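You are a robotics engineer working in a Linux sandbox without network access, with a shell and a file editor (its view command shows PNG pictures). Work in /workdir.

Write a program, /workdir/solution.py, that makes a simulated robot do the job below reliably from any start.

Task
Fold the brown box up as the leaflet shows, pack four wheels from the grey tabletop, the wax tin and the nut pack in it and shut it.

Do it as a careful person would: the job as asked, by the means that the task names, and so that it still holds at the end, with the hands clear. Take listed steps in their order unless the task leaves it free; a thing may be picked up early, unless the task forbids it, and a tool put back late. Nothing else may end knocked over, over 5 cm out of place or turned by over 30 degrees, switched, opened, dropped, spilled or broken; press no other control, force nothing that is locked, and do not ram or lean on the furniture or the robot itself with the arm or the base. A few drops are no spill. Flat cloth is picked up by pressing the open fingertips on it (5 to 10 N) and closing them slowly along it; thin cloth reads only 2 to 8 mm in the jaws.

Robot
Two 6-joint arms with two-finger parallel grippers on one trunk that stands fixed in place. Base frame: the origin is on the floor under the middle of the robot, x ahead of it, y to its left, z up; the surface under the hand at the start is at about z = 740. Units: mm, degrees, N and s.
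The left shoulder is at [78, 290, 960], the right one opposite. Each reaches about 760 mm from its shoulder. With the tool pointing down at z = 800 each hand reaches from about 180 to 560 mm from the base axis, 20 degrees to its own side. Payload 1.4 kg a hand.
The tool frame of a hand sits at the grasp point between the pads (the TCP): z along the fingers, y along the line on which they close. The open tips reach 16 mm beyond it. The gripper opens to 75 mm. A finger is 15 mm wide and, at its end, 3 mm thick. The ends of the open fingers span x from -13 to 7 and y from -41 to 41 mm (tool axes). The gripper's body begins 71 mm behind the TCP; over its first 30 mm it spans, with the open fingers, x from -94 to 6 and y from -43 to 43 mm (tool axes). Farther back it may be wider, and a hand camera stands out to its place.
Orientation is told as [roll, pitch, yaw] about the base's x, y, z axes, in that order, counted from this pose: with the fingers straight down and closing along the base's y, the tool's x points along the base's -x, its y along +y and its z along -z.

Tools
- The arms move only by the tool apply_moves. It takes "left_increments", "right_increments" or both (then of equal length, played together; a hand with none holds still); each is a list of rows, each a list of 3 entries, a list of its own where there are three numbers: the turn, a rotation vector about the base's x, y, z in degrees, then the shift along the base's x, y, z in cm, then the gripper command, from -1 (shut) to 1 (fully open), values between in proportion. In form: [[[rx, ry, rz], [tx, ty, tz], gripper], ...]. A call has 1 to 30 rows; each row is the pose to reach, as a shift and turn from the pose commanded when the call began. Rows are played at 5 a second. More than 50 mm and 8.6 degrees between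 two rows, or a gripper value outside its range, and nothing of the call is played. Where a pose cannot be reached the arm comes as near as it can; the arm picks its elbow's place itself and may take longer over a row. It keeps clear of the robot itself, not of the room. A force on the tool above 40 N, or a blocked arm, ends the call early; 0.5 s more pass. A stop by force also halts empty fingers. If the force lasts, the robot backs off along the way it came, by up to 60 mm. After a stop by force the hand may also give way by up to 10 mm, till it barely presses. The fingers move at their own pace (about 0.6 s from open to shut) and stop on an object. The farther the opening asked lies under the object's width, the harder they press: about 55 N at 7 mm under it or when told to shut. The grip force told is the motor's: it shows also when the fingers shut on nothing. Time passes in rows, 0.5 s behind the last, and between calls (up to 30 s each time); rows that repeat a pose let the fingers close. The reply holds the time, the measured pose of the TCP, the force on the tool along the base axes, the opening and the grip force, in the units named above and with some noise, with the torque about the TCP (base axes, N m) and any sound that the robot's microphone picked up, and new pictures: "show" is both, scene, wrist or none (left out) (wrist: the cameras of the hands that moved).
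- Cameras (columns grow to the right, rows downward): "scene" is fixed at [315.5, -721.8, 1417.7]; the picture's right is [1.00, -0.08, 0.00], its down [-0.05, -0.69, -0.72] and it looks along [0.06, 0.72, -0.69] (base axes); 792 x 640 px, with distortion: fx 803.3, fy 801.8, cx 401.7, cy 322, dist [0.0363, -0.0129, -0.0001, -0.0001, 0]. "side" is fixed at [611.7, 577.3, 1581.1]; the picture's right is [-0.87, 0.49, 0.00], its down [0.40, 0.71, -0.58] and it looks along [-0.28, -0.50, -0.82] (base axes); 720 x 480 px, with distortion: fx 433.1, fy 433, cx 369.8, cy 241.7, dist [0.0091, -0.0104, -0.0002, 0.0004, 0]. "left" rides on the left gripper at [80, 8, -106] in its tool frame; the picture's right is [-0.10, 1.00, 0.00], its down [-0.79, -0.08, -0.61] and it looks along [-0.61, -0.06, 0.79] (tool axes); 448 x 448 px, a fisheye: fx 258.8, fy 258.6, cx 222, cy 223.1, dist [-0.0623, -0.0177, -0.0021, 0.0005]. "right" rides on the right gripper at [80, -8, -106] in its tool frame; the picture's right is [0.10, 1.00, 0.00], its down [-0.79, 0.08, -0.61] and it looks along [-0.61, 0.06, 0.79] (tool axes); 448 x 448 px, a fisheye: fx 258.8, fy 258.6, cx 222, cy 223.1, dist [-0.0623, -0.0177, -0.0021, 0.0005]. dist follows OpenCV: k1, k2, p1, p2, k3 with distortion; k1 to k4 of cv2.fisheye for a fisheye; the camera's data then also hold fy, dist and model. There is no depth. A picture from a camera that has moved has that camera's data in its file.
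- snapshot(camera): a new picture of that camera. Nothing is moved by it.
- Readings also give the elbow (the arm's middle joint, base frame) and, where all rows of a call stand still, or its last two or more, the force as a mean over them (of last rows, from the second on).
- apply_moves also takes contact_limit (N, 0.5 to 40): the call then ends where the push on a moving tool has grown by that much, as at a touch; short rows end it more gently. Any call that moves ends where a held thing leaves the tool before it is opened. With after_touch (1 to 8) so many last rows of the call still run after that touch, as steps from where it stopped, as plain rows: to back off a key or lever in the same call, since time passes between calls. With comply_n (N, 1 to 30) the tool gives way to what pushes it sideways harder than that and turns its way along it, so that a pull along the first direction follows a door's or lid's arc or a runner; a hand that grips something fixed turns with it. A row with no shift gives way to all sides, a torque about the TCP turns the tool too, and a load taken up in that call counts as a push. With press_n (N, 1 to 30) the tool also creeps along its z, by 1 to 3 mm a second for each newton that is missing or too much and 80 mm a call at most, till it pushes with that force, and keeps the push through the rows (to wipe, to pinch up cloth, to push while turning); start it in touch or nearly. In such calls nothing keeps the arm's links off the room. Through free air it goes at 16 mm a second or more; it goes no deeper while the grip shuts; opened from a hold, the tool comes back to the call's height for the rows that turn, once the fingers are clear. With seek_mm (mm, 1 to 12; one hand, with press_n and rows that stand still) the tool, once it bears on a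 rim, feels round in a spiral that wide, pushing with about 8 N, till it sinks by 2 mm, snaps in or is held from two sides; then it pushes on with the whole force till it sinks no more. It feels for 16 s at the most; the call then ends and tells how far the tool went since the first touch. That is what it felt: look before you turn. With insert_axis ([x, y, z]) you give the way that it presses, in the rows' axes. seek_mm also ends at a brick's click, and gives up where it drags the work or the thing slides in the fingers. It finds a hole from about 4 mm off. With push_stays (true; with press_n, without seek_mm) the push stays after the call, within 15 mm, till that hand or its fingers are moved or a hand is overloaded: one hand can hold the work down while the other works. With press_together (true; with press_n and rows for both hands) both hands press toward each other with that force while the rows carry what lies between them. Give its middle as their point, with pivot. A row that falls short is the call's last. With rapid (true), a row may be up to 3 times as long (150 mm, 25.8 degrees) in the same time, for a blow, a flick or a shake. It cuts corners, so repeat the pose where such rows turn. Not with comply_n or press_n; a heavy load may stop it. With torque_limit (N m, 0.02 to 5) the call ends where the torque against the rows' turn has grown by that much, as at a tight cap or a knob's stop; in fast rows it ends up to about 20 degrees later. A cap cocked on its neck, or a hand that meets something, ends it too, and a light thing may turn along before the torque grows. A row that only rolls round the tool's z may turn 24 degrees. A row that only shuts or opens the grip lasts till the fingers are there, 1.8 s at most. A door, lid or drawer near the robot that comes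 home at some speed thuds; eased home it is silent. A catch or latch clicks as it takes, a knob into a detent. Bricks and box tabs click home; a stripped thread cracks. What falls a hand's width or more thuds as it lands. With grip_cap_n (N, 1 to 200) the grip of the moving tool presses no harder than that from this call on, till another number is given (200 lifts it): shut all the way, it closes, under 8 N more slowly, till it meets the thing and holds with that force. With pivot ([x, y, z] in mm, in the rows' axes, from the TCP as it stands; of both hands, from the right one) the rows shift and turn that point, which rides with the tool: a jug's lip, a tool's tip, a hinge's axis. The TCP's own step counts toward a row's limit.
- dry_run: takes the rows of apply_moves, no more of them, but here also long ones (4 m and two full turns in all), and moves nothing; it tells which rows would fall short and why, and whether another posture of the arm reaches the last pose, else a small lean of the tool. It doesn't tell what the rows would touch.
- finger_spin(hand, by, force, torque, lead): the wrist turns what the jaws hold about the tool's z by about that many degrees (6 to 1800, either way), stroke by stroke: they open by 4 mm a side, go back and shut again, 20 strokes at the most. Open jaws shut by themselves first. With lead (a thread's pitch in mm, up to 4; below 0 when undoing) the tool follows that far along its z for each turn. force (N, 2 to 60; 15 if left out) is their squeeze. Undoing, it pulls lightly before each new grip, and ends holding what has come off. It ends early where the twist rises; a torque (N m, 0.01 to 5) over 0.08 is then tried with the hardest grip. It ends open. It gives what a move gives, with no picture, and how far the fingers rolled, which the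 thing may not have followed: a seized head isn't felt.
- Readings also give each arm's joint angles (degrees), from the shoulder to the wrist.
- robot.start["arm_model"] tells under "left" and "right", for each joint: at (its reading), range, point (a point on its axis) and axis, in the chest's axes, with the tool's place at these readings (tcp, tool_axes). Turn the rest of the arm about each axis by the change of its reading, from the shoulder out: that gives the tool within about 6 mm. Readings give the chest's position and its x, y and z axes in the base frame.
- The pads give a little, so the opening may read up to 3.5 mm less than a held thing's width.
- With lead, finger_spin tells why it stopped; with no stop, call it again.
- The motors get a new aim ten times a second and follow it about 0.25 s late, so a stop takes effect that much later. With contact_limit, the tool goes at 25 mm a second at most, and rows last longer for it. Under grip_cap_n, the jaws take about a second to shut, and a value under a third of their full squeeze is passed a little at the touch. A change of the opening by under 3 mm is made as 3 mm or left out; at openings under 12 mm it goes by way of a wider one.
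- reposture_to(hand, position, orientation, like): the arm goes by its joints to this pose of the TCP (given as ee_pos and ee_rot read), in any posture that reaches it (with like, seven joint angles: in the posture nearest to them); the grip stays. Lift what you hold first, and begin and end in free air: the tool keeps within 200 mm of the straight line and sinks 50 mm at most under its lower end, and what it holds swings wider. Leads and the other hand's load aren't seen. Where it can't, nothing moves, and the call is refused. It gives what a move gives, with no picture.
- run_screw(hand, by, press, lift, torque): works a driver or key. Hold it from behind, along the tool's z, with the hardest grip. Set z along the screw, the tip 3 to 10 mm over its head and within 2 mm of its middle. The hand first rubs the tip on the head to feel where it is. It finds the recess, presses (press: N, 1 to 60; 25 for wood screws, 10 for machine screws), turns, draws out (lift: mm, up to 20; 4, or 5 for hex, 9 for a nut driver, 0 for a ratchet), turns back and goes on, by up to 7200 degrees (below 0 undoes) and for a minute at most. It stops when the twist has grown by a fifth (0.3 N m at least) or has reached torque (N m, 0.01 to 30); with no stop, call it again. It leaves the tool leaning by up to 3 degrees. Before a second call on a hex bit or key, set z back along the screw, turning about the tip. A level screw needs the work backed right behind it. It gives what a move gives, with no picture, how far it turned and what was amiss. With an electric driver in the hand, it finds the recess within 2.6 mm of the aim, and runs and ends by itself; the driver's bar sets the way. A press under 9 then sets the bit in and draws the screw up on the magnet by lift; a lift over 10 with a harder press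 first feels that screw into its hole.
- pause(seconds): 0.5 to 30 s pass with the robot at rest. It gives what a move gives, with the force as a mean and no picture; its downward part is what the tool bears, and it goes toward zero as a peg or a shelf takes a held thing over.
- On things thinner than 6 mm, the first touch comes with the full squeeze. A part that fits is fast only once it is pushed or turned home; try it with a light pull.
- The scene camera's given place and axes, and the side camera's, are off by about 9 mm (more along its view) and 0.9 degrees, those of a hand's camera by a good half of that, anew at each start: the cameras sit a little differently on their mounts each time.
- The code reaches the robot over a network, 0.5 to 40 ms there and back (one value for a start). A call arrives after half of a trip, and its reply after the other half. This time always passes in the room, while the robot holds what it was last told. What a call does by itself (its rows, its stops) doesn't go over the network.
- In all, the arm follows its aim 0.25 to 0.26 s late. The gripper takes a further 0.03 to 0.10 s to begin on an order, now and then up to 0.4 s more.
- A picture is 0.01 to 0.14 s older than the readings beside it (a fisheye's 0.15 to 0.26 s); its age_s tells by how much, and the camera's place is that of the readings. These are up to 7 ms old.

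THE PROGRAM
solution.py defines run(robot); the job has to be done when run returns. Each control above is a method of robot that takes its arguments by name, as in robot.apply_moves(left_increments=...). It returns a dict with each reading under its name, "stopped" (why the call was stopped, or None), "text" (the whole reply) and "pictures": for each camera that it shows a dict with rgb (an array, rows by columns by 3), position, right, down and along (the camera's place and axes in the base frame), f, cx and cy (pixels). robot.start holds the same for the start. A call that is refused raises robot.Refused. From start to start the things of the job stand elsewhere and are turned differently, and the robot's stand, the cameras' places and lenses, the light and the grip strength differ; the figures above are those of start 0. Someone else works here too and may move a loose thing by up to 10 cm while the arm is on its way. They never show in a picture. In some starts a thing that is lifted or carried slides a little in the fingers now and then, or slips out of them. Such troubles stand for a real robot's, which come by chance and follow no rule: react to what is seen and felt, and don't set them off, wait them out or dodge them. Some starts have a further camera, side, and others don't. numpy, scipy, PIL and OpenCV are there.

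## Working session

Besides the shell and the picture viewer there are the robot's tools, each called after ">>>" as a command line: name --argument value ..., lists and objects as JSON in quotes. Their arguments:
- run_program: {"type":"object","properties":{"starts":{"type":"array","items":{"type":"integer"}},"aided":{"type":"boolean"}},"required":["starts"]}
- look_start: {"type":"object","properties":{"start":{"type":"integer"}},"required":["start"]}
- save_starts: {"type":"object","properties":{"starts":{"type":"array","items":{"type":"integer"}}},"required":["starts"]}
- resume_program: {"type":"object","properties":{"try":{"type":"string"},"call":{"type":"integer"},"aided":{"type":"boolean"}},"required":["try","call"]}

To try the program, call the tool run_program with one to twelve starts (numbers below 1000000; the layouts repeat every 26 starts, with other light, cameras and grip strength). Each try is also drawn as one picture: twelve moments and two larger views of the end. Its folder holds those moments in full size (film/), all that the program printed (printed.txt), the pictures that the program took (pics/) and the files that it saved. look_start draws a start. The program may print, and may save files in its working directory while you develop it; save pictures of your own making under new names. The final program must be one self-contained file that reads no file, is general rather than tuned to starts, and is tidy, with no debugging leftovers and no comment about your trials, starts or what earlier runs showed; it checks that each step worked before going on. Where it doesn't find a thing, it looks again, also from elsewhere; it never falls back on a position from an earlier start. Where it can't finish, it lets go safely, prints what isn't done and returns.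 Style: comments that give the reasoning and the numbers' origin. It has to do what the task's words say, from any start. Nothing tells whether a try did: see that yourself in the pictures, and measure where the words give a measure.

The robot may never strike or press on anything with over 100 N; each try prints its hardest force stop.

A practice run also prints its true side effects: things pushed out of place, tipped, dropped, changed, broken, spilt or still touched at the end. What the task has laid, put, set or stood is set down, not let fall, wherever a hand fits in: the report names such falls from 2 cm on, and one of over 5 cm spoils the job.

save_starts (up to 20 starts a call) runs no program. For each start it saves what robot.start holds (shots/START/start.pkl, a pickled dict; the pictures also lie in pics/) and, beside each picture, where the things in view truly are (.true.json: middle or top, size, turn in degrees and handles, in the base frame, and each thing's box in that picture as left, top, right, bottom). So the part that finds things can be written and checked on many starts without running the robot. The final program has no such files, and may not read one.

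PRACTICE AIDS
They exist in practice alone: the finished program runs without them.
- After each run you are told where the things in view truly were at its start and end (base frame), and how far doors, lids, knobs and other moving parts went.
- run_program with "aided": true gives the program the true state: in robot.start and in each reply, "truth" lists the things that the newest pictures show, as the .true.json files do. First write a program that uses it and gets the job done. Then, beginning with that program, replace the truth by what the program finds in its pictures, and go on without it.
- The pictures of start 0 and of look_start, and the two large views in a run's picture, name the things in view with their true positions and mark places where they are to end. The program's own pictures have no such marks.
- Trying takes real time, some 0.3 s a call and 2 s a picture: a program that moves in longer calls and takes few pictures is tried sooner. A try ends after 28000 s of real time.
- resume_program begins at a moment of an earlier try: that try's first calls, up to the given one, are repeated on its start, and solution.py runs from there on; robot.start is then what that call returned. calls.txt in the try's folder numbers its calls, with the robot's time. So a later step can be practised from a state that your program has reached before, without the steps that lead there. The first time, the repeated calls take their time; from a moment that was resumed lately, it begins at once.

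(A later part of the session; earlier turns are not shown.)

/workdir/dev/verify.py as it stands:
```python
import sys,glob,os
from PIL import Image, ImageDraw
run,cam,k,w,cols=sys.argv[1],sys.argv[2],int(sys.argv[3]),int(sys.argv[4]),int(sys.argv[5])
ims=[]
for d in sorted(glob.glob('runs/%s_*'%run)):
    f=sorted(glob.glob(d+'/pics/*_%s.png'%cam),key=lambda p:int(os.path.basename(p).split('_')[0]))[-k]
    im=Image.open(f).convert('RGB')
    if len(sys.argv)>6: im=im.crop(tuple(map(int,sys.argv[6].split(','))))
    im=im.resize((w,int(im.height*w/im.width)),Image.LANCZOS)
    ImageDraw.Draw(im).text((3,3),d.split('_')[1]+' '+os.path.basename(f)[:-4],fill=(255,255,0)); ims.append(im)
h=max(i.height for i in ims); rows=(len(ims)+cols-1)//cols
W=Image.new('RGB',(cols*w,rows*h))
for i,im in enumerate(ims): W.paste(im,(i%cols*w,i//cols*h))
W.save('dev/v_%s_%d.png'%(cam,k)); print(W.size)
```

View /workdir/dev/v_left_3.png

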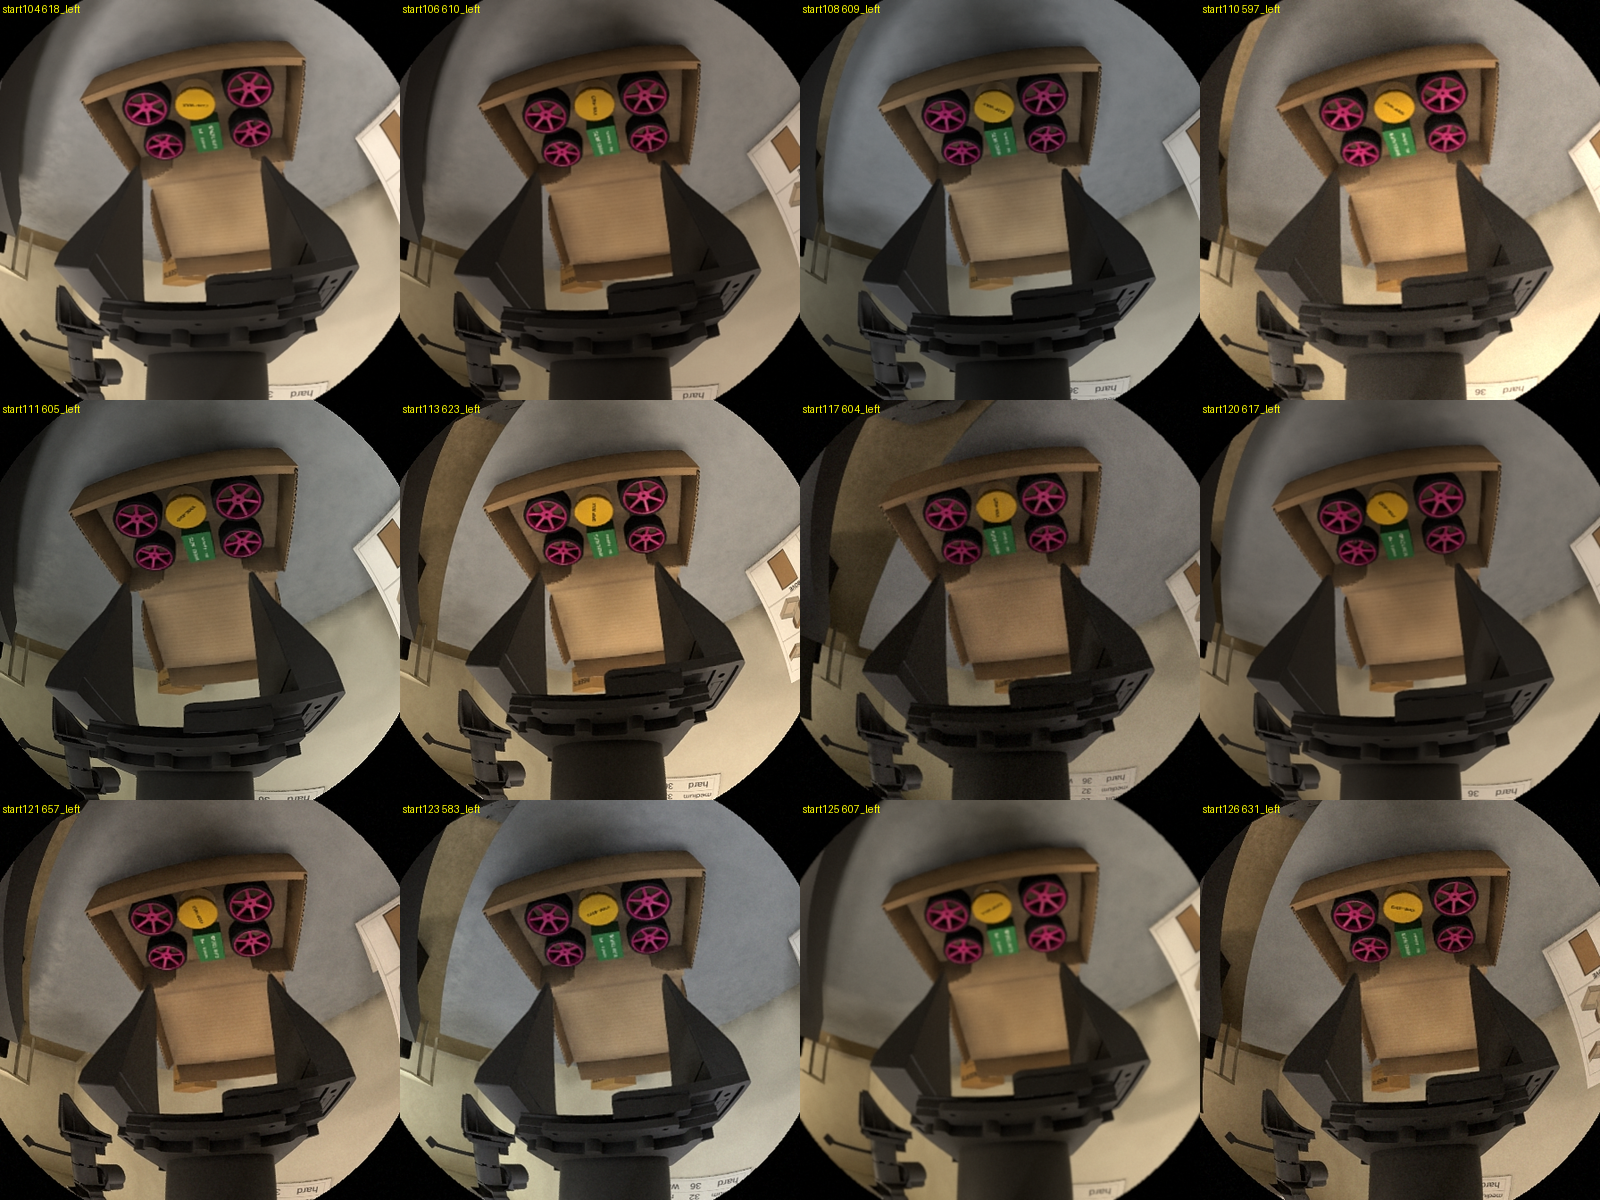

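View /workdir/dev/v_scene_1.png

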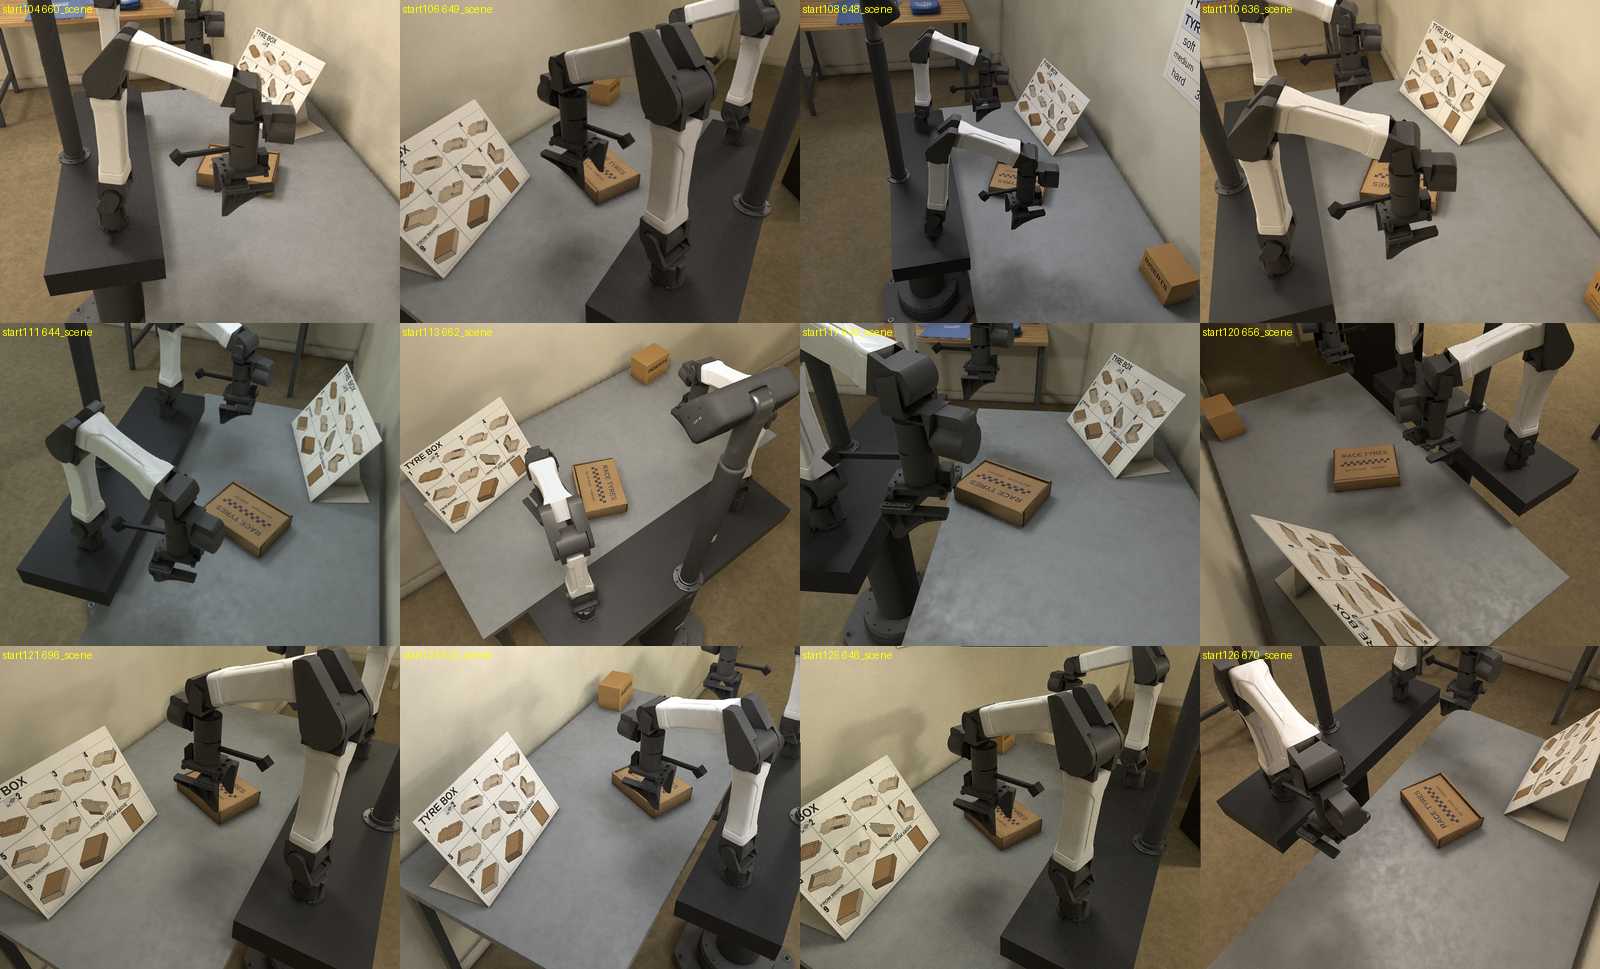

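```bash
cd /workdir; python3 dev/verify.py 064 left 1 400 4
```

```text
(1600, 1200)
```

View /workdir/dev/v_left_1.png

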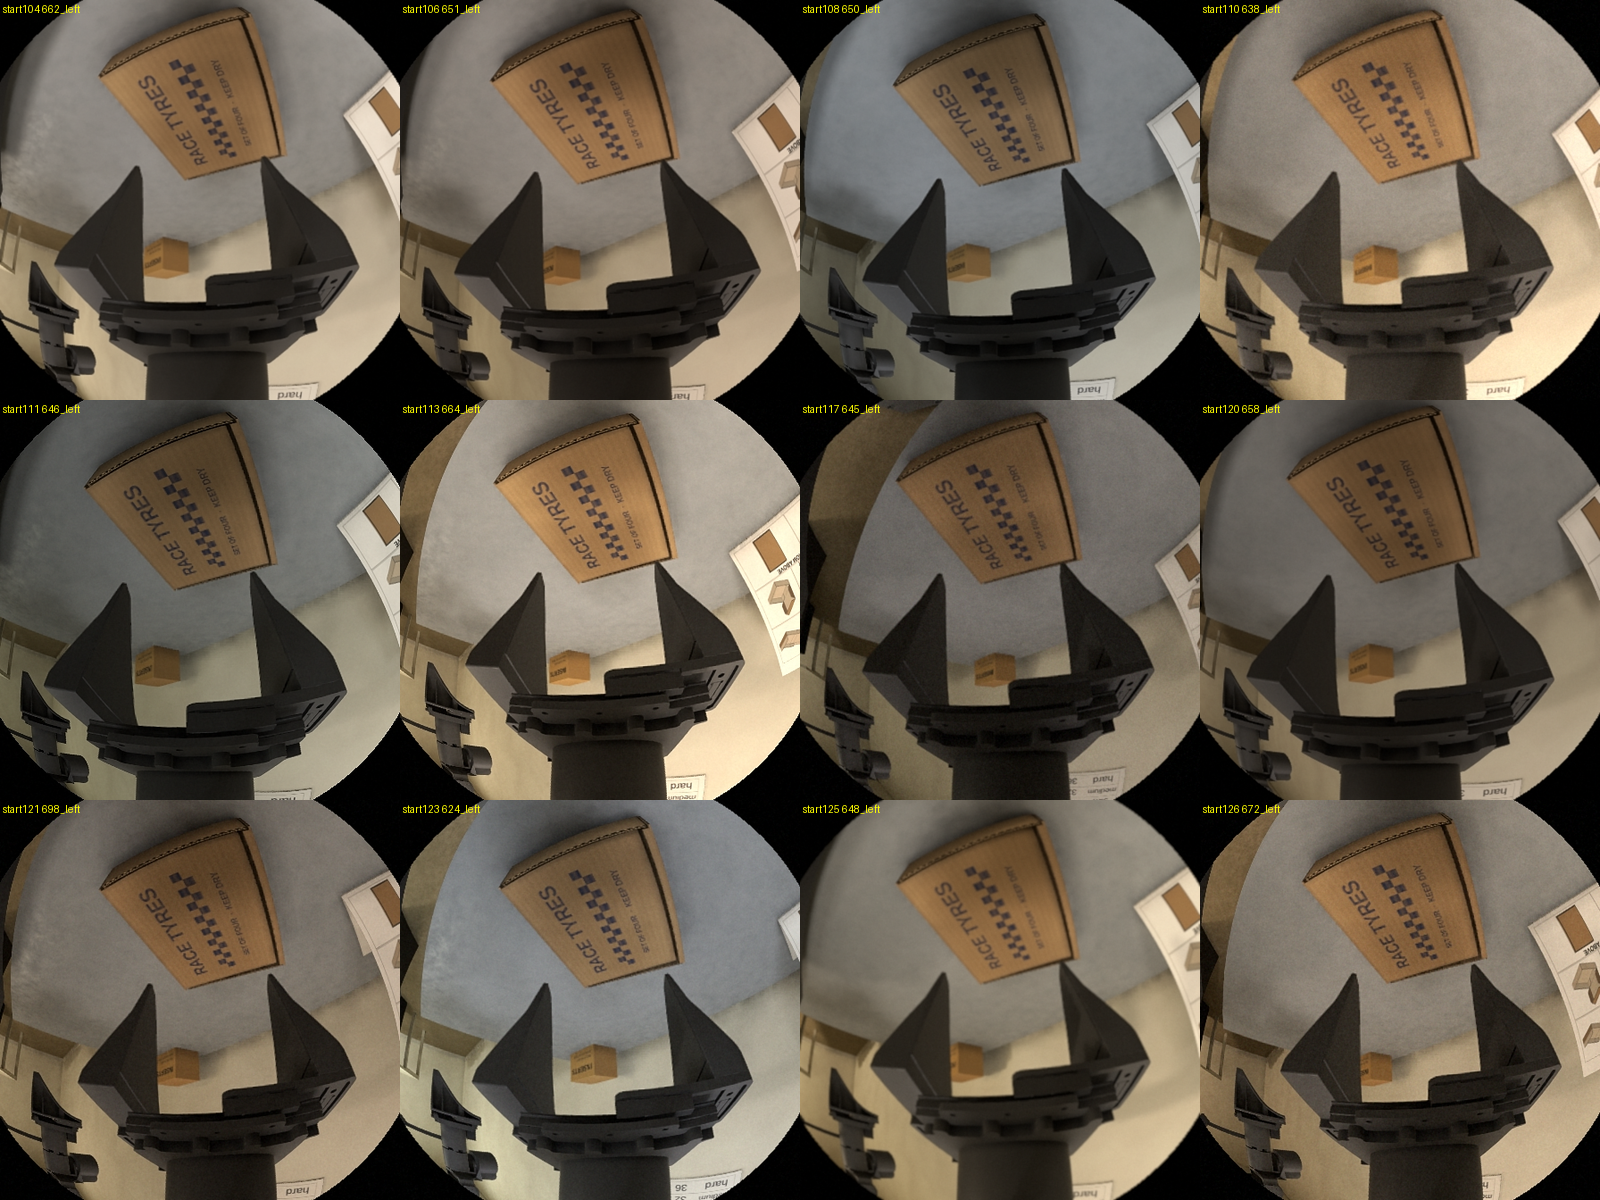

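```bash
cd /workdir; cat src/f_fold.py
```

```text
# ---------------------------------------------------------------- folding
# A crease keeps a little under 0.6 of the angle at which it was held, and resists with about 2 N mm for each mm of
# its length. The angles and pushes below follow from that, and from the blank's and the fingers' sizes.

# Places for the box (x, y, yaw). By the arm model, each step's poses lie within the joints' ranges there, and keep
# the hands clear of each other, the robot's base and the leaflet.
WORK_PLACE = (385, -55, 0)          # a hand at each side
FRONT_PLACE = (430, -70, -50)       # the front wall faces the left hand
BACK_EARS_PLACE = (345, -85, 0)
REGRIP_PLACE = (350, 15, -50)       # the left wrist's range allows both of its holds on the front wall
LID_PLACE = (365, 0, -80)           # from here on the lid points at the right hand
WING_PLACES = {"right": (490, -27, -112), "left": (450, -15, -127)}
FLAP_PLACE = (385, -15, -75)
PACKING_PLACE = (370, -20, -40)     # the lid points away from both hands' ways into the box
SHUTTING_PLACE = (425, -25, -116)

HOLD = 16.0                         # N on the floor panel; twice what it takes to fold a wall
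WRIST_TILT = {"left": 28, "right": 14}      # toward the robot: lets the wrist lean far over the box
DOUBLE_WALL = 10.0                  # thickness of the rolled front wall, with the ears in it
WALL_MIDDLE, WALL_OUTSIDE, WALL_TOP = -HALF_X + CARD, -HALF_X - CARD / 2, WALL + CARD       # its x and z in the box frame


def easy_axes(hand, place, outward):
    """Fingers down and the wrist leant outward, and also toward the shoulder where the arm would else be stretched."""
    inward = unit((SHOULDER[hand] - place)[:2])
    for lean in range(0, 50, 5):
        rot = tool_axes(0, lean * inward + [0, SIGN[hand] * outward])
        joints = inverse(hand, place - rot @ TIP, rot)
        if joints is not None and joints[2] > 45:
            break
    return rot


class Folder(Worker):
    """Folds the box. Places are given in the flat blank's coordinates, and follow the panel that they are on."""

    def press(self, hand, x, y, force=HOLD):
        """Hold the box down with the lower edge of the shut fingers' ends."""
        spot = self.at((x, y, CARD), DOWN, 0, push=-force * Z)
        rot = easy_axes(hand, spot.place, 22)
        self.touch(hand, spot.but(rot=rot, point=TIP_EDGE if rot[2, 0] < 0 else TIP - 13 * X))

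    def braced(self, hand, *aims, hold=-HOLD * Z, **options):
        """Move one hand while the other, which holds the box, leans against its push."""
        holder = self.hands.aim(OTHER[hand])
        paths = {hand: list(aims)}
        if hold is not None:
            paths[OTHER[hand]] = [holder.but(push=hold - aim.push * [1, 1, 0]) for aim in aims]
        self.both(paths, **options)

    def follow(self, hand, aims, most=14, ways=(1, 1, 1), **options):
        """Go through the aims against springy card, adding to their push what each miss shows to be lacking, along
        those of the base's axes that are given. It adds 2 N at a time, so that card that yields is not overrun."""
        extra = np.zeros(3)
        for aim in aims:
            for _ in range(4):
                push = aim.push + extra
                push *= min(1, most / (np.linalg.norm(push) + 1e-9))
                self.braced(hand, aim.but(push=push), yielding=True, **options)
                miss = self.miss(hand) * ways
                extra = push - aim.push + np.clip(0.7 * self.hands.arms[hand].force_for(miss) * ways, -2, 2)
                if np.linalg.norm(miss) < 6:
                    break

    def check_hold(self, hand, what, thickness=CARD):
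        """The pads give, so the opening reads less than the card's thickness; on nothing it reads 0."""
        if not 0.3 * thickness < self.opening(hand) < thickness + 3:
            raise Unfinished(f"the {hand} hand does not hold the {what}")

    def relax(self, hand, push=0 * Z):
        """Take the place where the hand has come to rest as its aim, so that it no longer strains the box."""
        aim = self.hands.aim(hand)
        self.go(hand, aim.but(place=self.hands.place(hand, aim.point), push=push))

    def pinch(self, hand, what, thickness=CARD, relax=True, force=200):
        """Shut the jaws on card. Under a cap on their force they take twice as long."""
        self.go(hand, self.hands.aim(hand).but(opening=0), rest=3 if force > 55 else 6, grip_cap_n=force, yielding=True)
        self.check_hold(hand, what, thickness)
        if relax:
            self.relax(hand)

    def roll(self, hand, crease, end, push=-3 * Z, **options):
        """Swing the pinched card about its crease. The slight push keeps the crease on the table."""
        (axes, shift), start = self.belief.frames()[crease], self.angle(crease)
        axis, pivot = axes @ PANELS[crease].axis, axes @ PANELS[crease].pivot + shift
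        aim = self.hands.aim(hand).but(push=push)
        self.go(hand, *[aim.turned(axis * (angle - start), pivot) for angle in steps(start, end)], **options)
        self.check_hold(hand, crease)
        self.belief.assume_crease(crease, end, 3)

    # ----- moving the box

    def is_near(self, pose, within=(18, 18, 5)):
        return (np.abs(self.belief.x[POSE] - pose) < within).all()

    def lifting_place(self):
        """Where the right hand reaches the flat blank's back ear and also, clear of the robot's base, the middle of its
        side. Sliding doesn't turn the blank, and each degree of yaw swings those points 2.3 mm outward."""
        yaw = self.belief.x[YAW]
        return A([368 - 2.26 * yaw, -45, yaw])

    def carry_box(self, hand, pose, push=0 * Z):
        """Slide the box to that x, y and yaw with the hand that holds it."""
        change = pose - self.belief.x[POSE]
        aim, middle = self.hands.aim(hand).but(push=push), self.belief.box()[1]
        path = [aim.turned(change[2] * share * Z, middle).but(share * change * [1, 1, 0]) for share in steps(0, 1, 0.13)]
        self.go(hand, *path, rest=1)
        self.belief.x[POSE] += change

    def drag_blank(self):
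        """The open fingertips hold better on the card than the card on the table (friction 0.7), so they can slide it.
        The hand and its lean are chosen so that the elbow stays well bent: a stretched arm can't keep up a push."""
        middle, goal = self.at((55, 0, CARD), DOWN, 75).place, self.lifting_place()     # about the centre of its weight
        way = goal - self.belief.x[POSE]
        hand = min(SIGN, key=lambda hand: max(np.linalg.norm(end - SHOULDER[hand]) for end in (middle, middle + way)))
        spots = [Aim(middle, leaning(heading(hand, middle), lean), 75, TIP_EDGE, -9 * Z) for lean in (15, 25, 35)]
        self.touch(hand, min(spots, key=lambda spot: self.tightness(hand, spot) + self.tightness(hand, spot.but(way))))
        self.carry_box(hand, goal, 9 * (0.7 * unit(way) - Z))
        self.relax(hand, -9 * Z)
        self.withdraw(hand)

    def tip_box(self, hand, angle, x):
        """Pitch the box about a line across it, by the pinched wall. Returns the aims that lower it again."""
        aim = self.hands.aim(hand).but(push=0 * Z)
        aims = [aim.turned(self.way(Y) * a, self.at((x, 0, 0), DOWN, 0).place) for a in np.linspace(0, angle, 4)]
        self.go(hand, *aims, rest=1)
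        return aims[::-1]

    def hold_front(self, flipped, y, height=16, lean=0, force=30):
        """The double front wall is a rigid handle for the whole box, though a hard squeeze works its tabs loose.
        The wrist's range lets the left hand hold it at yaws of 60 to -55 degrees, and flipped at -20 to -200."""
        grip = self.at((WALL_MIDDLE, y, height), tool_axes(90 if flipped else -90, (0, lean)), 40)
        self.travel("left", grip.but(70 * Z), grip.but(40 * Z), height=125)
        self.go("left", grip)
        self.pinch("left", "front wall", DOUBLE_WALL, force=force)

    def leave_front(self):
        self.withdraw("left", 70, 35)

    def take_box_to(self, pose):
        """Bring the box there and go on holding it, with the full squeeze that the work on the lid needs."""
        if self.belief.x[YAW] > -30:
            self.hold_front(False, 25)
            self.carry_box("left", REGRIP_PLACE)
            self.leave_front()
            self.observe(["left"])
        self.hold_front(True, -68, force=200)
        self.carry_box("left", pose)
        self.observe(["right"])

    def bear_down(self):
        """The hand on the front wall presses as if on the floor panel behind it."""
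        aim, spot = self.hands.aim("left"), self.at((-35, -25, 16), DOWN, 0).place
        self.go("left", aim.but(place=spot, point=(spot - aim.tcp) @ aim.rot, push=-HOLD * Z))

    def move_box(self, pose):
        """With the fingers' ends above what lies in the box; lightly, since up there a squeeze bends the wall's top."""
        self.hold_front(True, -30, 33, force=20)
        self.carry_box("left", pose)
        self.withdraw("left", 60, 35)

    # ----- the sides

    def side_pinch(self, side, angle, opening, x=0, depth=25, tilt=None):
        """The fingers astride a side wall, their ends so far down from its upper edge."""
        s = SIGN[side]
        rot = turn(-s * 90 * X) @ turn(-(WRIST_TILT[side] if tilt is None else tilt) * Y) @ DOWN
        return self.at((x, s * (HALF_Y + WALL - depth), CARD / 2), rot, opening, panel=side + " side", angle=angle)

    def take_side(self, side, **where):
        """The jaws open 16 mm to each side of the card, and the lower finger keeps 6 mm off the table."""
        self.travel(side, self.side_pinch(side, None, 36, depth=-25, **where))
        astride = self.side_pinch(side, None, 36, **where)
        self.go(side, astride.but(max(0, TABLE + 6 - astride.lowest) * Z), speed=40)
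        self.pinch(side, side + " side")

    def hold_right_side(self):
        """Pinch the right side, and slide the box to the work place by it."""
        self.take_side("right")
        if not self.is_near(WORK_PLACE):
            self.roll("right", "right side", 85, 0 * Z)
            self.carry_box("right", WORK_PLACE)
            self.observe(["left"])

    def return_to_work_place(self):
        if not self.is_near(WORK_PLACE, (40, 40, 12)):
            self.hold_right_side()
            self.withdraw("right", opening=30)
            self.observe(SIGN)

    def set_side(self, side):
        """At 140 degrees the wall's ears touch the floor panel. Held there for 8 s, it keeps 82."""
        self.roll(side, side + " side", 140, rest=40)
        self.roll(side, side + " side", 85, 0 * Z)
        self.withdraw(side, opening=30)
        self.belief.assume_crease(side + " side", 82, 3)

    def lift_back_ear(self):
        """No finger gets under flat card. But a finger's corner, pushed on the cut edge of the small back ear, lifts it
        by friction: 5.5 N is enough for that and too little to jump the edge. Lifted to 48 degrees, the ear keeps 20."""
        rot = turn(14.6 * Z) @ turn(12 * X) @ turn(-5 * Y) @ DOWN        # one corner of one finger leads
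        edge, out = A([124.2, -154, 0]), A([0.447, -0.894, 0])          # the middle and the normal of the ear's bevel

        def on_ear(gap, push, angle=0, rise=0):
            aim = self.at(edge + gap * out, DOWN, 40, TIP_EDGE - 20 * Y, push, "right back ear", angle)
            return aim.but(rise * Z, rot=self.way(rot))

        self.travel("right", on_ear(10, 0 * Z, rise=40), on_ear(6, 0 * Z, rise=8))
        self.go("right", on_ear(3, -Z), speed=25)
        self.go("right", on_ear(-3, -5.5 * out - Z), speed=10)
        lifting = [on_ear(-3, -5.5 * out + Z * min(2, angle / 12), angle, 1.5 + min(4, angle / 6)) for angle in steps(0, 48, 8)]
        self.go("right", *lifting, speed=50, rest=8)
        self.go("right", self.hands.aim("right").but(self.way([6, -25, -5]), push=0 * Z))
        self.belief.assume_crease("right back ear", 20, 8)

    def raise_right_side(self):
        """The lower finger goes under the raised ear. Shutting the jaws on it swings the side up; rolled on to
        90 degrees, the side keeps half of that, which is enough to take it by its middle."""
        def under_ear(y, z, opening=55):
            return self.at((104, y, z), turn(45 * X) @ DOWN, opening, TIP_EDGE - opening / 2 * Y)

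        self.travel("right", under_ear(-178, 30), under_ear(-170, 6), height=40)
        self.go("right", under_ear(-146, 5), speed=30)
        self.go("right", under_ear(-142, 7, 40), self.side_pinch("right", 45, 0, 111, 22, 0), speed=30, yielding=True)
        self.pinch("right", "right back ear")
        self.belief.assume_crease("right side", 45, 6)
        self.withdraw("left")
        self.roll("right", "right side", 90, rest=8)
        self.roll("right", "right side", 50, 0 * Z)
        self.draw_back("right", opening=30)
        self.belief.assume_crease("right side", 45, 6)
        self.belief.assume_crease("right back ear", 5, 8)

    def fold_right_side(self):
        if self.angle("right side") < 25:       # too flat to be taken between the jaws
            self.attempt(self.drag_blank, lambda: self.is_near(self.lifting_place(), (18, 35, 1)))
            self.press("left", 0, 20)
            if self.angle("right back ear") < 15:
                self.lift_back_ear()
            self.raise_right_side()
            self.observe(["right"], ("right side",))
        self.hold_right_side()
        self.set_side("right")

    def raise_left_side(self):
        """The right hand tips the blank's front up, by 34 mm where the left hand's lower finger is to get under the
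        left side. Lowered again, the side comes to lie on that finger."""
        def under_side(y, z):
            return self.at((-45, y, z), DOWN, 75, TIP_EDGE + 37.5 * Y).but(rot=self.side_pinch("left", 45, 0).rot)

        self.hold_right_side()
        lower = self.tip_box("right", 10, 150)
        self.travel("left", under_side(215, 60), under_side(190, 7))
        self.go("left", under_side(140, 6))
        self.go("right", *lower)
        self.go("left", self.side_pinch("left", 45, 0, -35), speed=30, yielding=True)
        self.pinch("left", "left side")
        self.withdraw("right", opening=30)
        self.belief.assume_crease("left side", 45, 6)

    def fold_left_side(self):
        if self.angle("left side") < 25:
            self.raise_left_side()
        else:
            self.take_side("left")
        self.set_side("left")

    # ----- the ears

    def fold_ear(self, side, end):
        """The inner finger sweeps the ear round, then the jaws fold it nearly flat against its wall, so that it keeps
        a right angle and the front or back wall can come up outside it. The other hand holds the box down."""
        s, name = SIGN[side], f"{side} {end} ear"
        ahead = 1 if end == "back" else -1
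        if end == "front":
            self.return_to_work_place()
        elif not self.is_near(BACK_EARS_PLACE, (25, 25, 8)):
            self.hold_front(False, 25)
            self.carry_box("left", BACK_EARS_PLACE)
< truncated lines 282-290 >
...      reach = np.interp(angle, [90, 140], [40, 44 if end == "back" else 50])
            aim = self.at((ahead * (78.5 + reach), s * 159, -2 - gap), DOWN, opening, point, panel=name, angle=angle)
            return aim.but(rot=rot, push=self.way(-ahead * force * sin(angle) * X))

        def closing(angle, force=0):
            # The jaws span the ear and its wall, and only at the end does the outer finger come to bear on the wall.
            return against(angle, min(70, 6 + 42 * sin(angle) + (162 - angle)), 0, force)

        start = self.angle(name)
        self.press(OTHER[side], 10, -s * 50, 10)
        self.travel(side, against(start, 70, 12).but(45 * Z), against(start, 70, 12), height=130)
        self.go(side, *[closing(angle, 1.5) for angle in steps(start, 162)], speed=80, rest=25, yielding=True)
        self.go(side, *map(closing, steps(162, 80)), speed=120, yielding=True)
        self.go(side, self.hands.aim(side).but(45 * Z), speed=120)
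        self.belief.assume_crease(name, 86, 6)
        self.withdraw(OTHER[side])
        self.go_home(side)

    # ----- the front wall
    # Its three creases keep too little to be folded one by one. So the left hand, once under the flat wall,
    # stays on it till it is rolled over the ears. "Bend" is the sum of the wall top's and the inner wall's angles.

    def bend(self):
        return self.angle("wall top") + self.angle("inner wall")

    def is_rolled(self):
        """Let go, the wall stays rolled only with its tabs caught; else it springs back to a bend of 105 at the most."""
        return self.bend() > 150

    def assume_front_wall_rolled(self):
        for name, angle in (("front wall", 90), ("wall top", 80), ("inner wall", 100), ("right side", 88), ("left side", 88)):
            self.belief.assume_crease(name, angle, 2)

    def on_front_flap(self, wall, top, inner, lean, opening, force, reach):
        """The left hand's farther fingertip on the outside of the inner wall, with the three creases at these angles."""
        axes, shift = panel_frames(dict(zip(FRONT_CREASES, (wall, top, inner))))["inner wall"]
        corner = np.interp(wall + top + inner, [160, 200], [3, 0])      # first the finger's back touches, later its pad
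        return self.at(axes @ A([-reach, 25, 0]) + shift, tool_axes(-90, (-lean, 0)), opening,
                       (0, opening / 2 + corner, TIP[2]), force * axes[:, 2])

    def curling(self, bend, wall=90, effort=1):
        """The farther fingertip curls the wall top and the inner wall over by so much in all, while the nearer one
        comes to lie outside the front wall. Lean and spare opening keep that one from landing on the wall's top."""
        top, reach = min(max(bend - 15, bend / 2), 98), np.interp(bend, [24, 60], [167, 173])       # the first crease yields first
        lean = min(45, np.interp(bend, [20, 45, 80, 105, 125], [45, 35, 25, 14, 0]) + 90 - wall)
        moment, spare = np.interp(bend, [0, 45, 80, 120], [0, 330, 330, 300]), np.interp(bend, [30, 84, 112], [30, 14, 0])
        tip = self.on_front_flap(wall, top, bend - top, lean, 0, 0, reach)
        span = (tip.place - self.at((-HALF_X, 0, CARD / 2), DOWN, 0).place) @ self.way([sin(wall), 0, cos(wall)]) + CARD / 2
        aim = self.on_front_flap(wall, top, bend - top, lean, span / sin(wall + lean) + spare, effort * moment / (reach - 135), reach)
        return aim.but(push=aim.push + self.way(X) * max(0, 3.5 - aim.push @ self.way(X)))        # 3.5 N keep the front wall up

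    def hold_for_front_wall(self):
        """Held a little beyond upright, the right side's edge is a stop for the front wall."""
        if not self.is_near(FRONT_PLACE, (40, 40, 12)):
            self.return_to_work_place()
        self.take_side("right", x=15, tilt=-20)
        self.roll("right", "right side", 93, 0 * Z)
        self.carry_box("right", FRONT_PLACE)
        self.observe(["left"])

    def raise_front_wall(self):
        """The right hand tips the box, so that the left fingers get under the flat wall and can push it up."""
        held = self.hands.aim("right")
        self.tip_box("right", 9, 150)
        low = self.at((-155, 25, 14), tool_axes(-90, (-45, 0)), 0)
        self.travel("left", low.but(self.way([-50, 0, 60])), low.but(self.way([-45, 0, 3])))
        self.go("left", low)
        under = self.on_front_flap(14, 7, 6, 45, 0, 2.5, 152)
        self.both({"right": [held.but(push=-5 * Z - under.push * [1, 1, 0])], "left": [under]}, speed=40)
        self.braced("left", under)
        self.braced("left", *[self.on_front_flap(angle, 8, 7, 45, max(0, angle - 45), 3.5, 158) for angle in steps(14, 88)])
        for name, angle in (("front wall", 89), ("wall top", 6), ("inner wall", 5), ("left front ear", 90), ("right front ear", 90)):
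            self.belief.assume_crease(name, angle, 3)
        self.belief.box_may_have_moved(6, 2)
        self.belief.fit(self.hands.look([*self.fixed_cameras, "left"]))

    def raise_sprung_wall(self, bend):
        """A wall that has sprung half way back is taken between the jaws as it stands."""
        wall = self.angle("front wall")
        first = self.curling(bend - 10, wall).but(push=0 * Z)
        first = first.but(opening=min(75, first.opening + 12))
        self.travel("left", first.but(-50 * first.rot[:, 2]), height=125)
        self.go("left", first)
        self.follow("left", [self.curling(bend, angle, 0) for angle in steps(wall, 90)])

    def roll_front_wall(self, start):
        """Curl the wall over from that bend on, slide the jaws down astride it, and squeeze it together."""
        def astride(opening, height, down, lean=0):
            return self.at((WALL_OUTSIDE, 25, height), tool_axes(-90, (0, lean)), opening, (0, -opening / 2, TIP[2]), (2, 0, -down))

        self.belief.assume_crease("right side", 93, 2)
        self.roll("right", "right side", 89, -5 * Z)        # the inner wall has to pass between the sides
        self.follow("left", [self.curling(bend) for bend in range(24, 61, 12) if bend > start])
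        # From here on a harder push inward would only bend the ears into the inner wall's way.
        self.follow("left", [self.curling(bend) for bend in range(72, 121, 12) if bend > start - 12], ways=Z)
        self.follow("left", [astride(36, 24, 10), astride(31, 19, 8)], most=18, ways=Z)
        # The sloping wall bears the hand up till it is nearly upright. The lean makes room for the right hand.
        for opening, down, lean in ((24, 6, 0), (17, 4, 0), (12, 3, 0), (12, 3, 24), (0, 2, 24)):
            self.braced("left", astride(max(opening, 9), 20, down, lean).but(opening=opening), yielding=True, rest=2)
        self.check_hold("left", "front wall", DOUBLE_WALL)
        self.assume_front_wall_rolled()
        self.relax("left", -2 * Z)
        self.withdraw("right", opening=30)

    def lock_front_wall(self):
        """The right hand presses on the wall's top while the left jaws hold the tabs over their slots. They click
        in at about 22 N once the jaws let the inner wall slide; if not, the jaws squeeze them into line again.
        It takes both hands' push, each well under the 40 N stop, to seat them so deep that the wall can be a handle."""
        self.observe(["right"])
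        top = self.at((WALL_MIDDLE, -90, WALL_TOP), tool_axes(0, (0, -10)), 0, TIP - 3 * X, -27 * Z)
        felt = self.in_box(self.hands.place("left", TIP))[0]        # the wall's middle; its inner edge stands highest
        beside = self.at((felt + 2, 45, WALL_TOP), tool_axes(-90, (0, 24)), 0, TIP_EDGE)
        self.go("left", self.hands.aim("left"), grip_cap_n=7, rest=4, yielding=True)
        self.touch("right", top)
        for opening, force in ((14, 27), (0, 29), (14, 31), (0, 27), (14, 33)):
            self.go("right", top.but(push=-force * Z), rest=2, yielding=True)
            self.go("left", self.hands.aim("left").but(opening=opening), grip_cap_n=30, rest=5, yielding=True)
            if self.hands.clicks:
                break
        self.draw_back("left", 55, 30)
        if self.hands.clicks:
            self.go("left", beside.but(14 * Z))
            self.go("left", beside.but(-3 * Z), speed=20)
            self.go("left", beside.but(push=-28 * Z), rest=15, yielding=True)
        self.withdraw("left", 40)
        self.withdraw("right", 30)

    def fold_front_wall(self):
        if self.is_rolled():
            self.hold_front(False, 25, lean=24)
        else:
            bend, self.hands.clicks = self.bend(), 0
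            self.hold_for_front_wall()
            if self.angle("front wall") < 25:
                self.raise_front_wall()
            else:
                self.raise_sprung_wall(bend)
            self.roll_front_wall(bend)
        self.lock_front_wall()

    # ----- the lid

    def flap_pinch(self, opening, wall, flap, tilt=20, push=(0, 0, 0)):
        """The right hand's fingers astride the flap's free edge, 22 mm deep; the push is given in the lid's axes."""
        along, across = A([-cos(tilt), sin(tilt), 0]), A([-sin(tilt), -cos(tilt), 0])
        folds = {"back wall": wall, "lid flap": flap}
        aim = self.at((303, -10, CARD / 2), np.c_[across, np.cross(along, across), along], opening, panel="lid flap", folds=folds)
        return aim.but(push=self.way(turn(-wall * Y) @ A(push, float)))

    def raise_lid(self):
        """Tipping the box lifts the lid's end to where it can be pinched. A pull along the lid keeps its own crease
        straight, so that only the back wall's folds. Under the lid's weight the wall then rests at 35 degrees."""
        tip = 21
        self.take_box_to(LID_PLACE)
        lower = self.tip_box("left", -tip, -HALF_X)
        edge = self.at((-HALF_X, 0, 0), DOWN, 0).place
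        first = self.flap_pinch(75, -3, 12).turned(self.way(Y) * -tip, edge)
        self.travel("right", first.but(-60 * first.rot[:, 2]), first, height=200)
        self.pinch("right", "lid flap")
        holding = [self.flap_pinch(0, wall, 12).turned(self.way(Y) * (wall - tip), edge) for wall in (tip / 3, 2 * tip / 3, tip)]
        self.both({"left": lower[1:], "right": holding})
        self.bear_down()
        raising = [self.flap_pinch(0, wall, 18 - wall / 3, push=(4, 0, 1.8)) for wall in steps(tip, 91)]
        self.go("right", *raising, speed=100, rest=25, yielding=True)
        self.go("right", *[self.flap_pinch(0, wall, 0) for wall in steps(91, 42)], speed=100, yielding=True)
        for name, angle, spread in (("back wall", 35, 5), ("lid", 0, 3), ("lid flap", 0, 5)):
            self.belief.assume_crease(name, angle, spread)
        self.withdraw("right", 50, 40)
        self.leave_front()

    def fold_wing(self, side):
        """The fingers come along the crease from the lid's free end, so that a roll of the wrist folds the wing; to
        suit the wrist they lift the lid to 55 degrees. The wing has to keep a right angle to pass inside its side."""
        s, name, tilt = SIGN[side], side + " lid wing", 10
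        along, across = A([-cos(tilt), -s * sin(tilt), 0]), A([sin(tilt), -s * cos(tilt), 0])

        def astride(angle, opening, folds):
            return self.at((247, s * 132, CARD / 2), np.c_[across, np.cross(along, across), along], opening, TIP_EDGE,
                           panel=name, angle=angle, folds=folds)

        def rolling(first, last):
            return [astride(angle, 0, {"back wall": 55}) for angle in steps(first, last)]

        self.take_box_to(WING_PLACES[side])
        self.bear_down()
        start = max(30 if side == "right" else 8, self.angle(name))       # as flat as the wrist's range allows
        first = astride(start, 70, {}).but(rot=astride(start, 70, {"back wall": 53, "lid": 0}).rot)
        self.travel("right", first.but(-95 * first.rot[:, 2]), first, height=280)
        self.pinch("right", name, relax=False)
        self.go("right", *rolling(start, 160), rest=40, yielding=True)
        self.check_hold("right", name)
        self.go("right", *rolling(160, 90), yielding=True)
        self.belief.assume_crease(name, 90, 4)
        self.withdraw("right", 70, 30)
        self.leave_front()

    def fold_flap(self):
        """The flap is left at about 70 degrees: its spring against the front wall is what will hold the lid shut."""
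        self.take_box_to(FLAP_PLACE)
        self.bear_down()
        wall, start = self.angle("back wall"), max(5, self.angle("lid flap"))
        first = self.flap_pinch(50, wall, start, 40)
        self.travel("right", first.but(-60 * first.rot[:, 2]), first, height=280)
        self.pinch("right", "lid flap", relax=False)
        folding = [self.flap_pinch(0, max(wall - angle / 3, 32), angle, 40) for angle in steps(start, 125)]
        self.go("right", *folding, rest=20, yielding=True)
        self.check_hold("right", "lid flap")
        self.go("right", self.flap_pinch(0, wall, 70, 40), yielding=True)
        self.belief.assume_crease("lid flap", 71, 5)
        self.withdraw("right", 60, 30)
        self.leave_front()

    def shut_lid(self):
        """The right fingers push the lid over, 75 mm from its crease. The left fingers hold the box by the front wall's
        top edge; when the flap meets them they stand up, and guide it in behind the wall like a shoehorn."""
        def shoehorn(lean):
            return self.at((WALL_OUTSIDE, -45, WALL_TOP), tool_axes(180, (-lean, 0)), 30, TIP - 7 * X, -20 * Z)

        def on_lid(wall, lid, force, gap=0):
            aim = self.at((PANELS["lid"].pivot[0] + 75, 55, -gap), DOWN, 0, TIP - 3 * X, force * Z, "lid", lid, {"back wall": wall})
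            lean = np.interp(wall + lid, [33, 90, 180], [78, 52, 25])       # from under the open lid to on top of the shut one
            return aim.but(rot=self.way(turn(12 * Z) @ tool_axes(90, (lean, 0))))

        self.touch("left", shoehorn(35))
        wall, lid = self.angle("back wall"), self.angle("lid")
        first = on_lid(wall, lid, 0, 15)
        self.travel("right", first.but(-90 * first.rot[:, 2]), first, height=110)
        self.go("right", *[on_lid(wall + share * (90 - wall), lid, 2.7 * share) for share in steps(0, 1, 0.17)])
        # At 63 degrees the flap's edge is just above the front wall, at 80 well down behind it.
        closing = [on_lid(90, angle, min(4.5, 2.5 + angle / 15)) for angle in (15, 30, 40, 48, 56, 63) if angle > lid]
        self.follow("right", closing, most=9, hold=None)
        self.go("left", *map(shoehorn, (25, 15, 5, -2)), rest=2)
        self.follow("right", [on_lid(90, 74, 5)], most=9, hold=None)
        self.go("right", on_lid(90, 80, 7))
        self.go("left", shoehorn(15), shoehorn(35))
        self.go("left", shoehorn(35).but(self.way([-25, 0, 12]), push=0 * Z))
        self.withdraw("left", 40)
        self.go("right", on_lid(90, 90, 14), rest=25)
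        for name, angle, spread in (("back wall", 88, 3), ("lid", 92, 3), ("lid flap", 88, 2)):
            self.belief.assume_crease(name, angle, spread)
        self.withdraw("right", 60)
```

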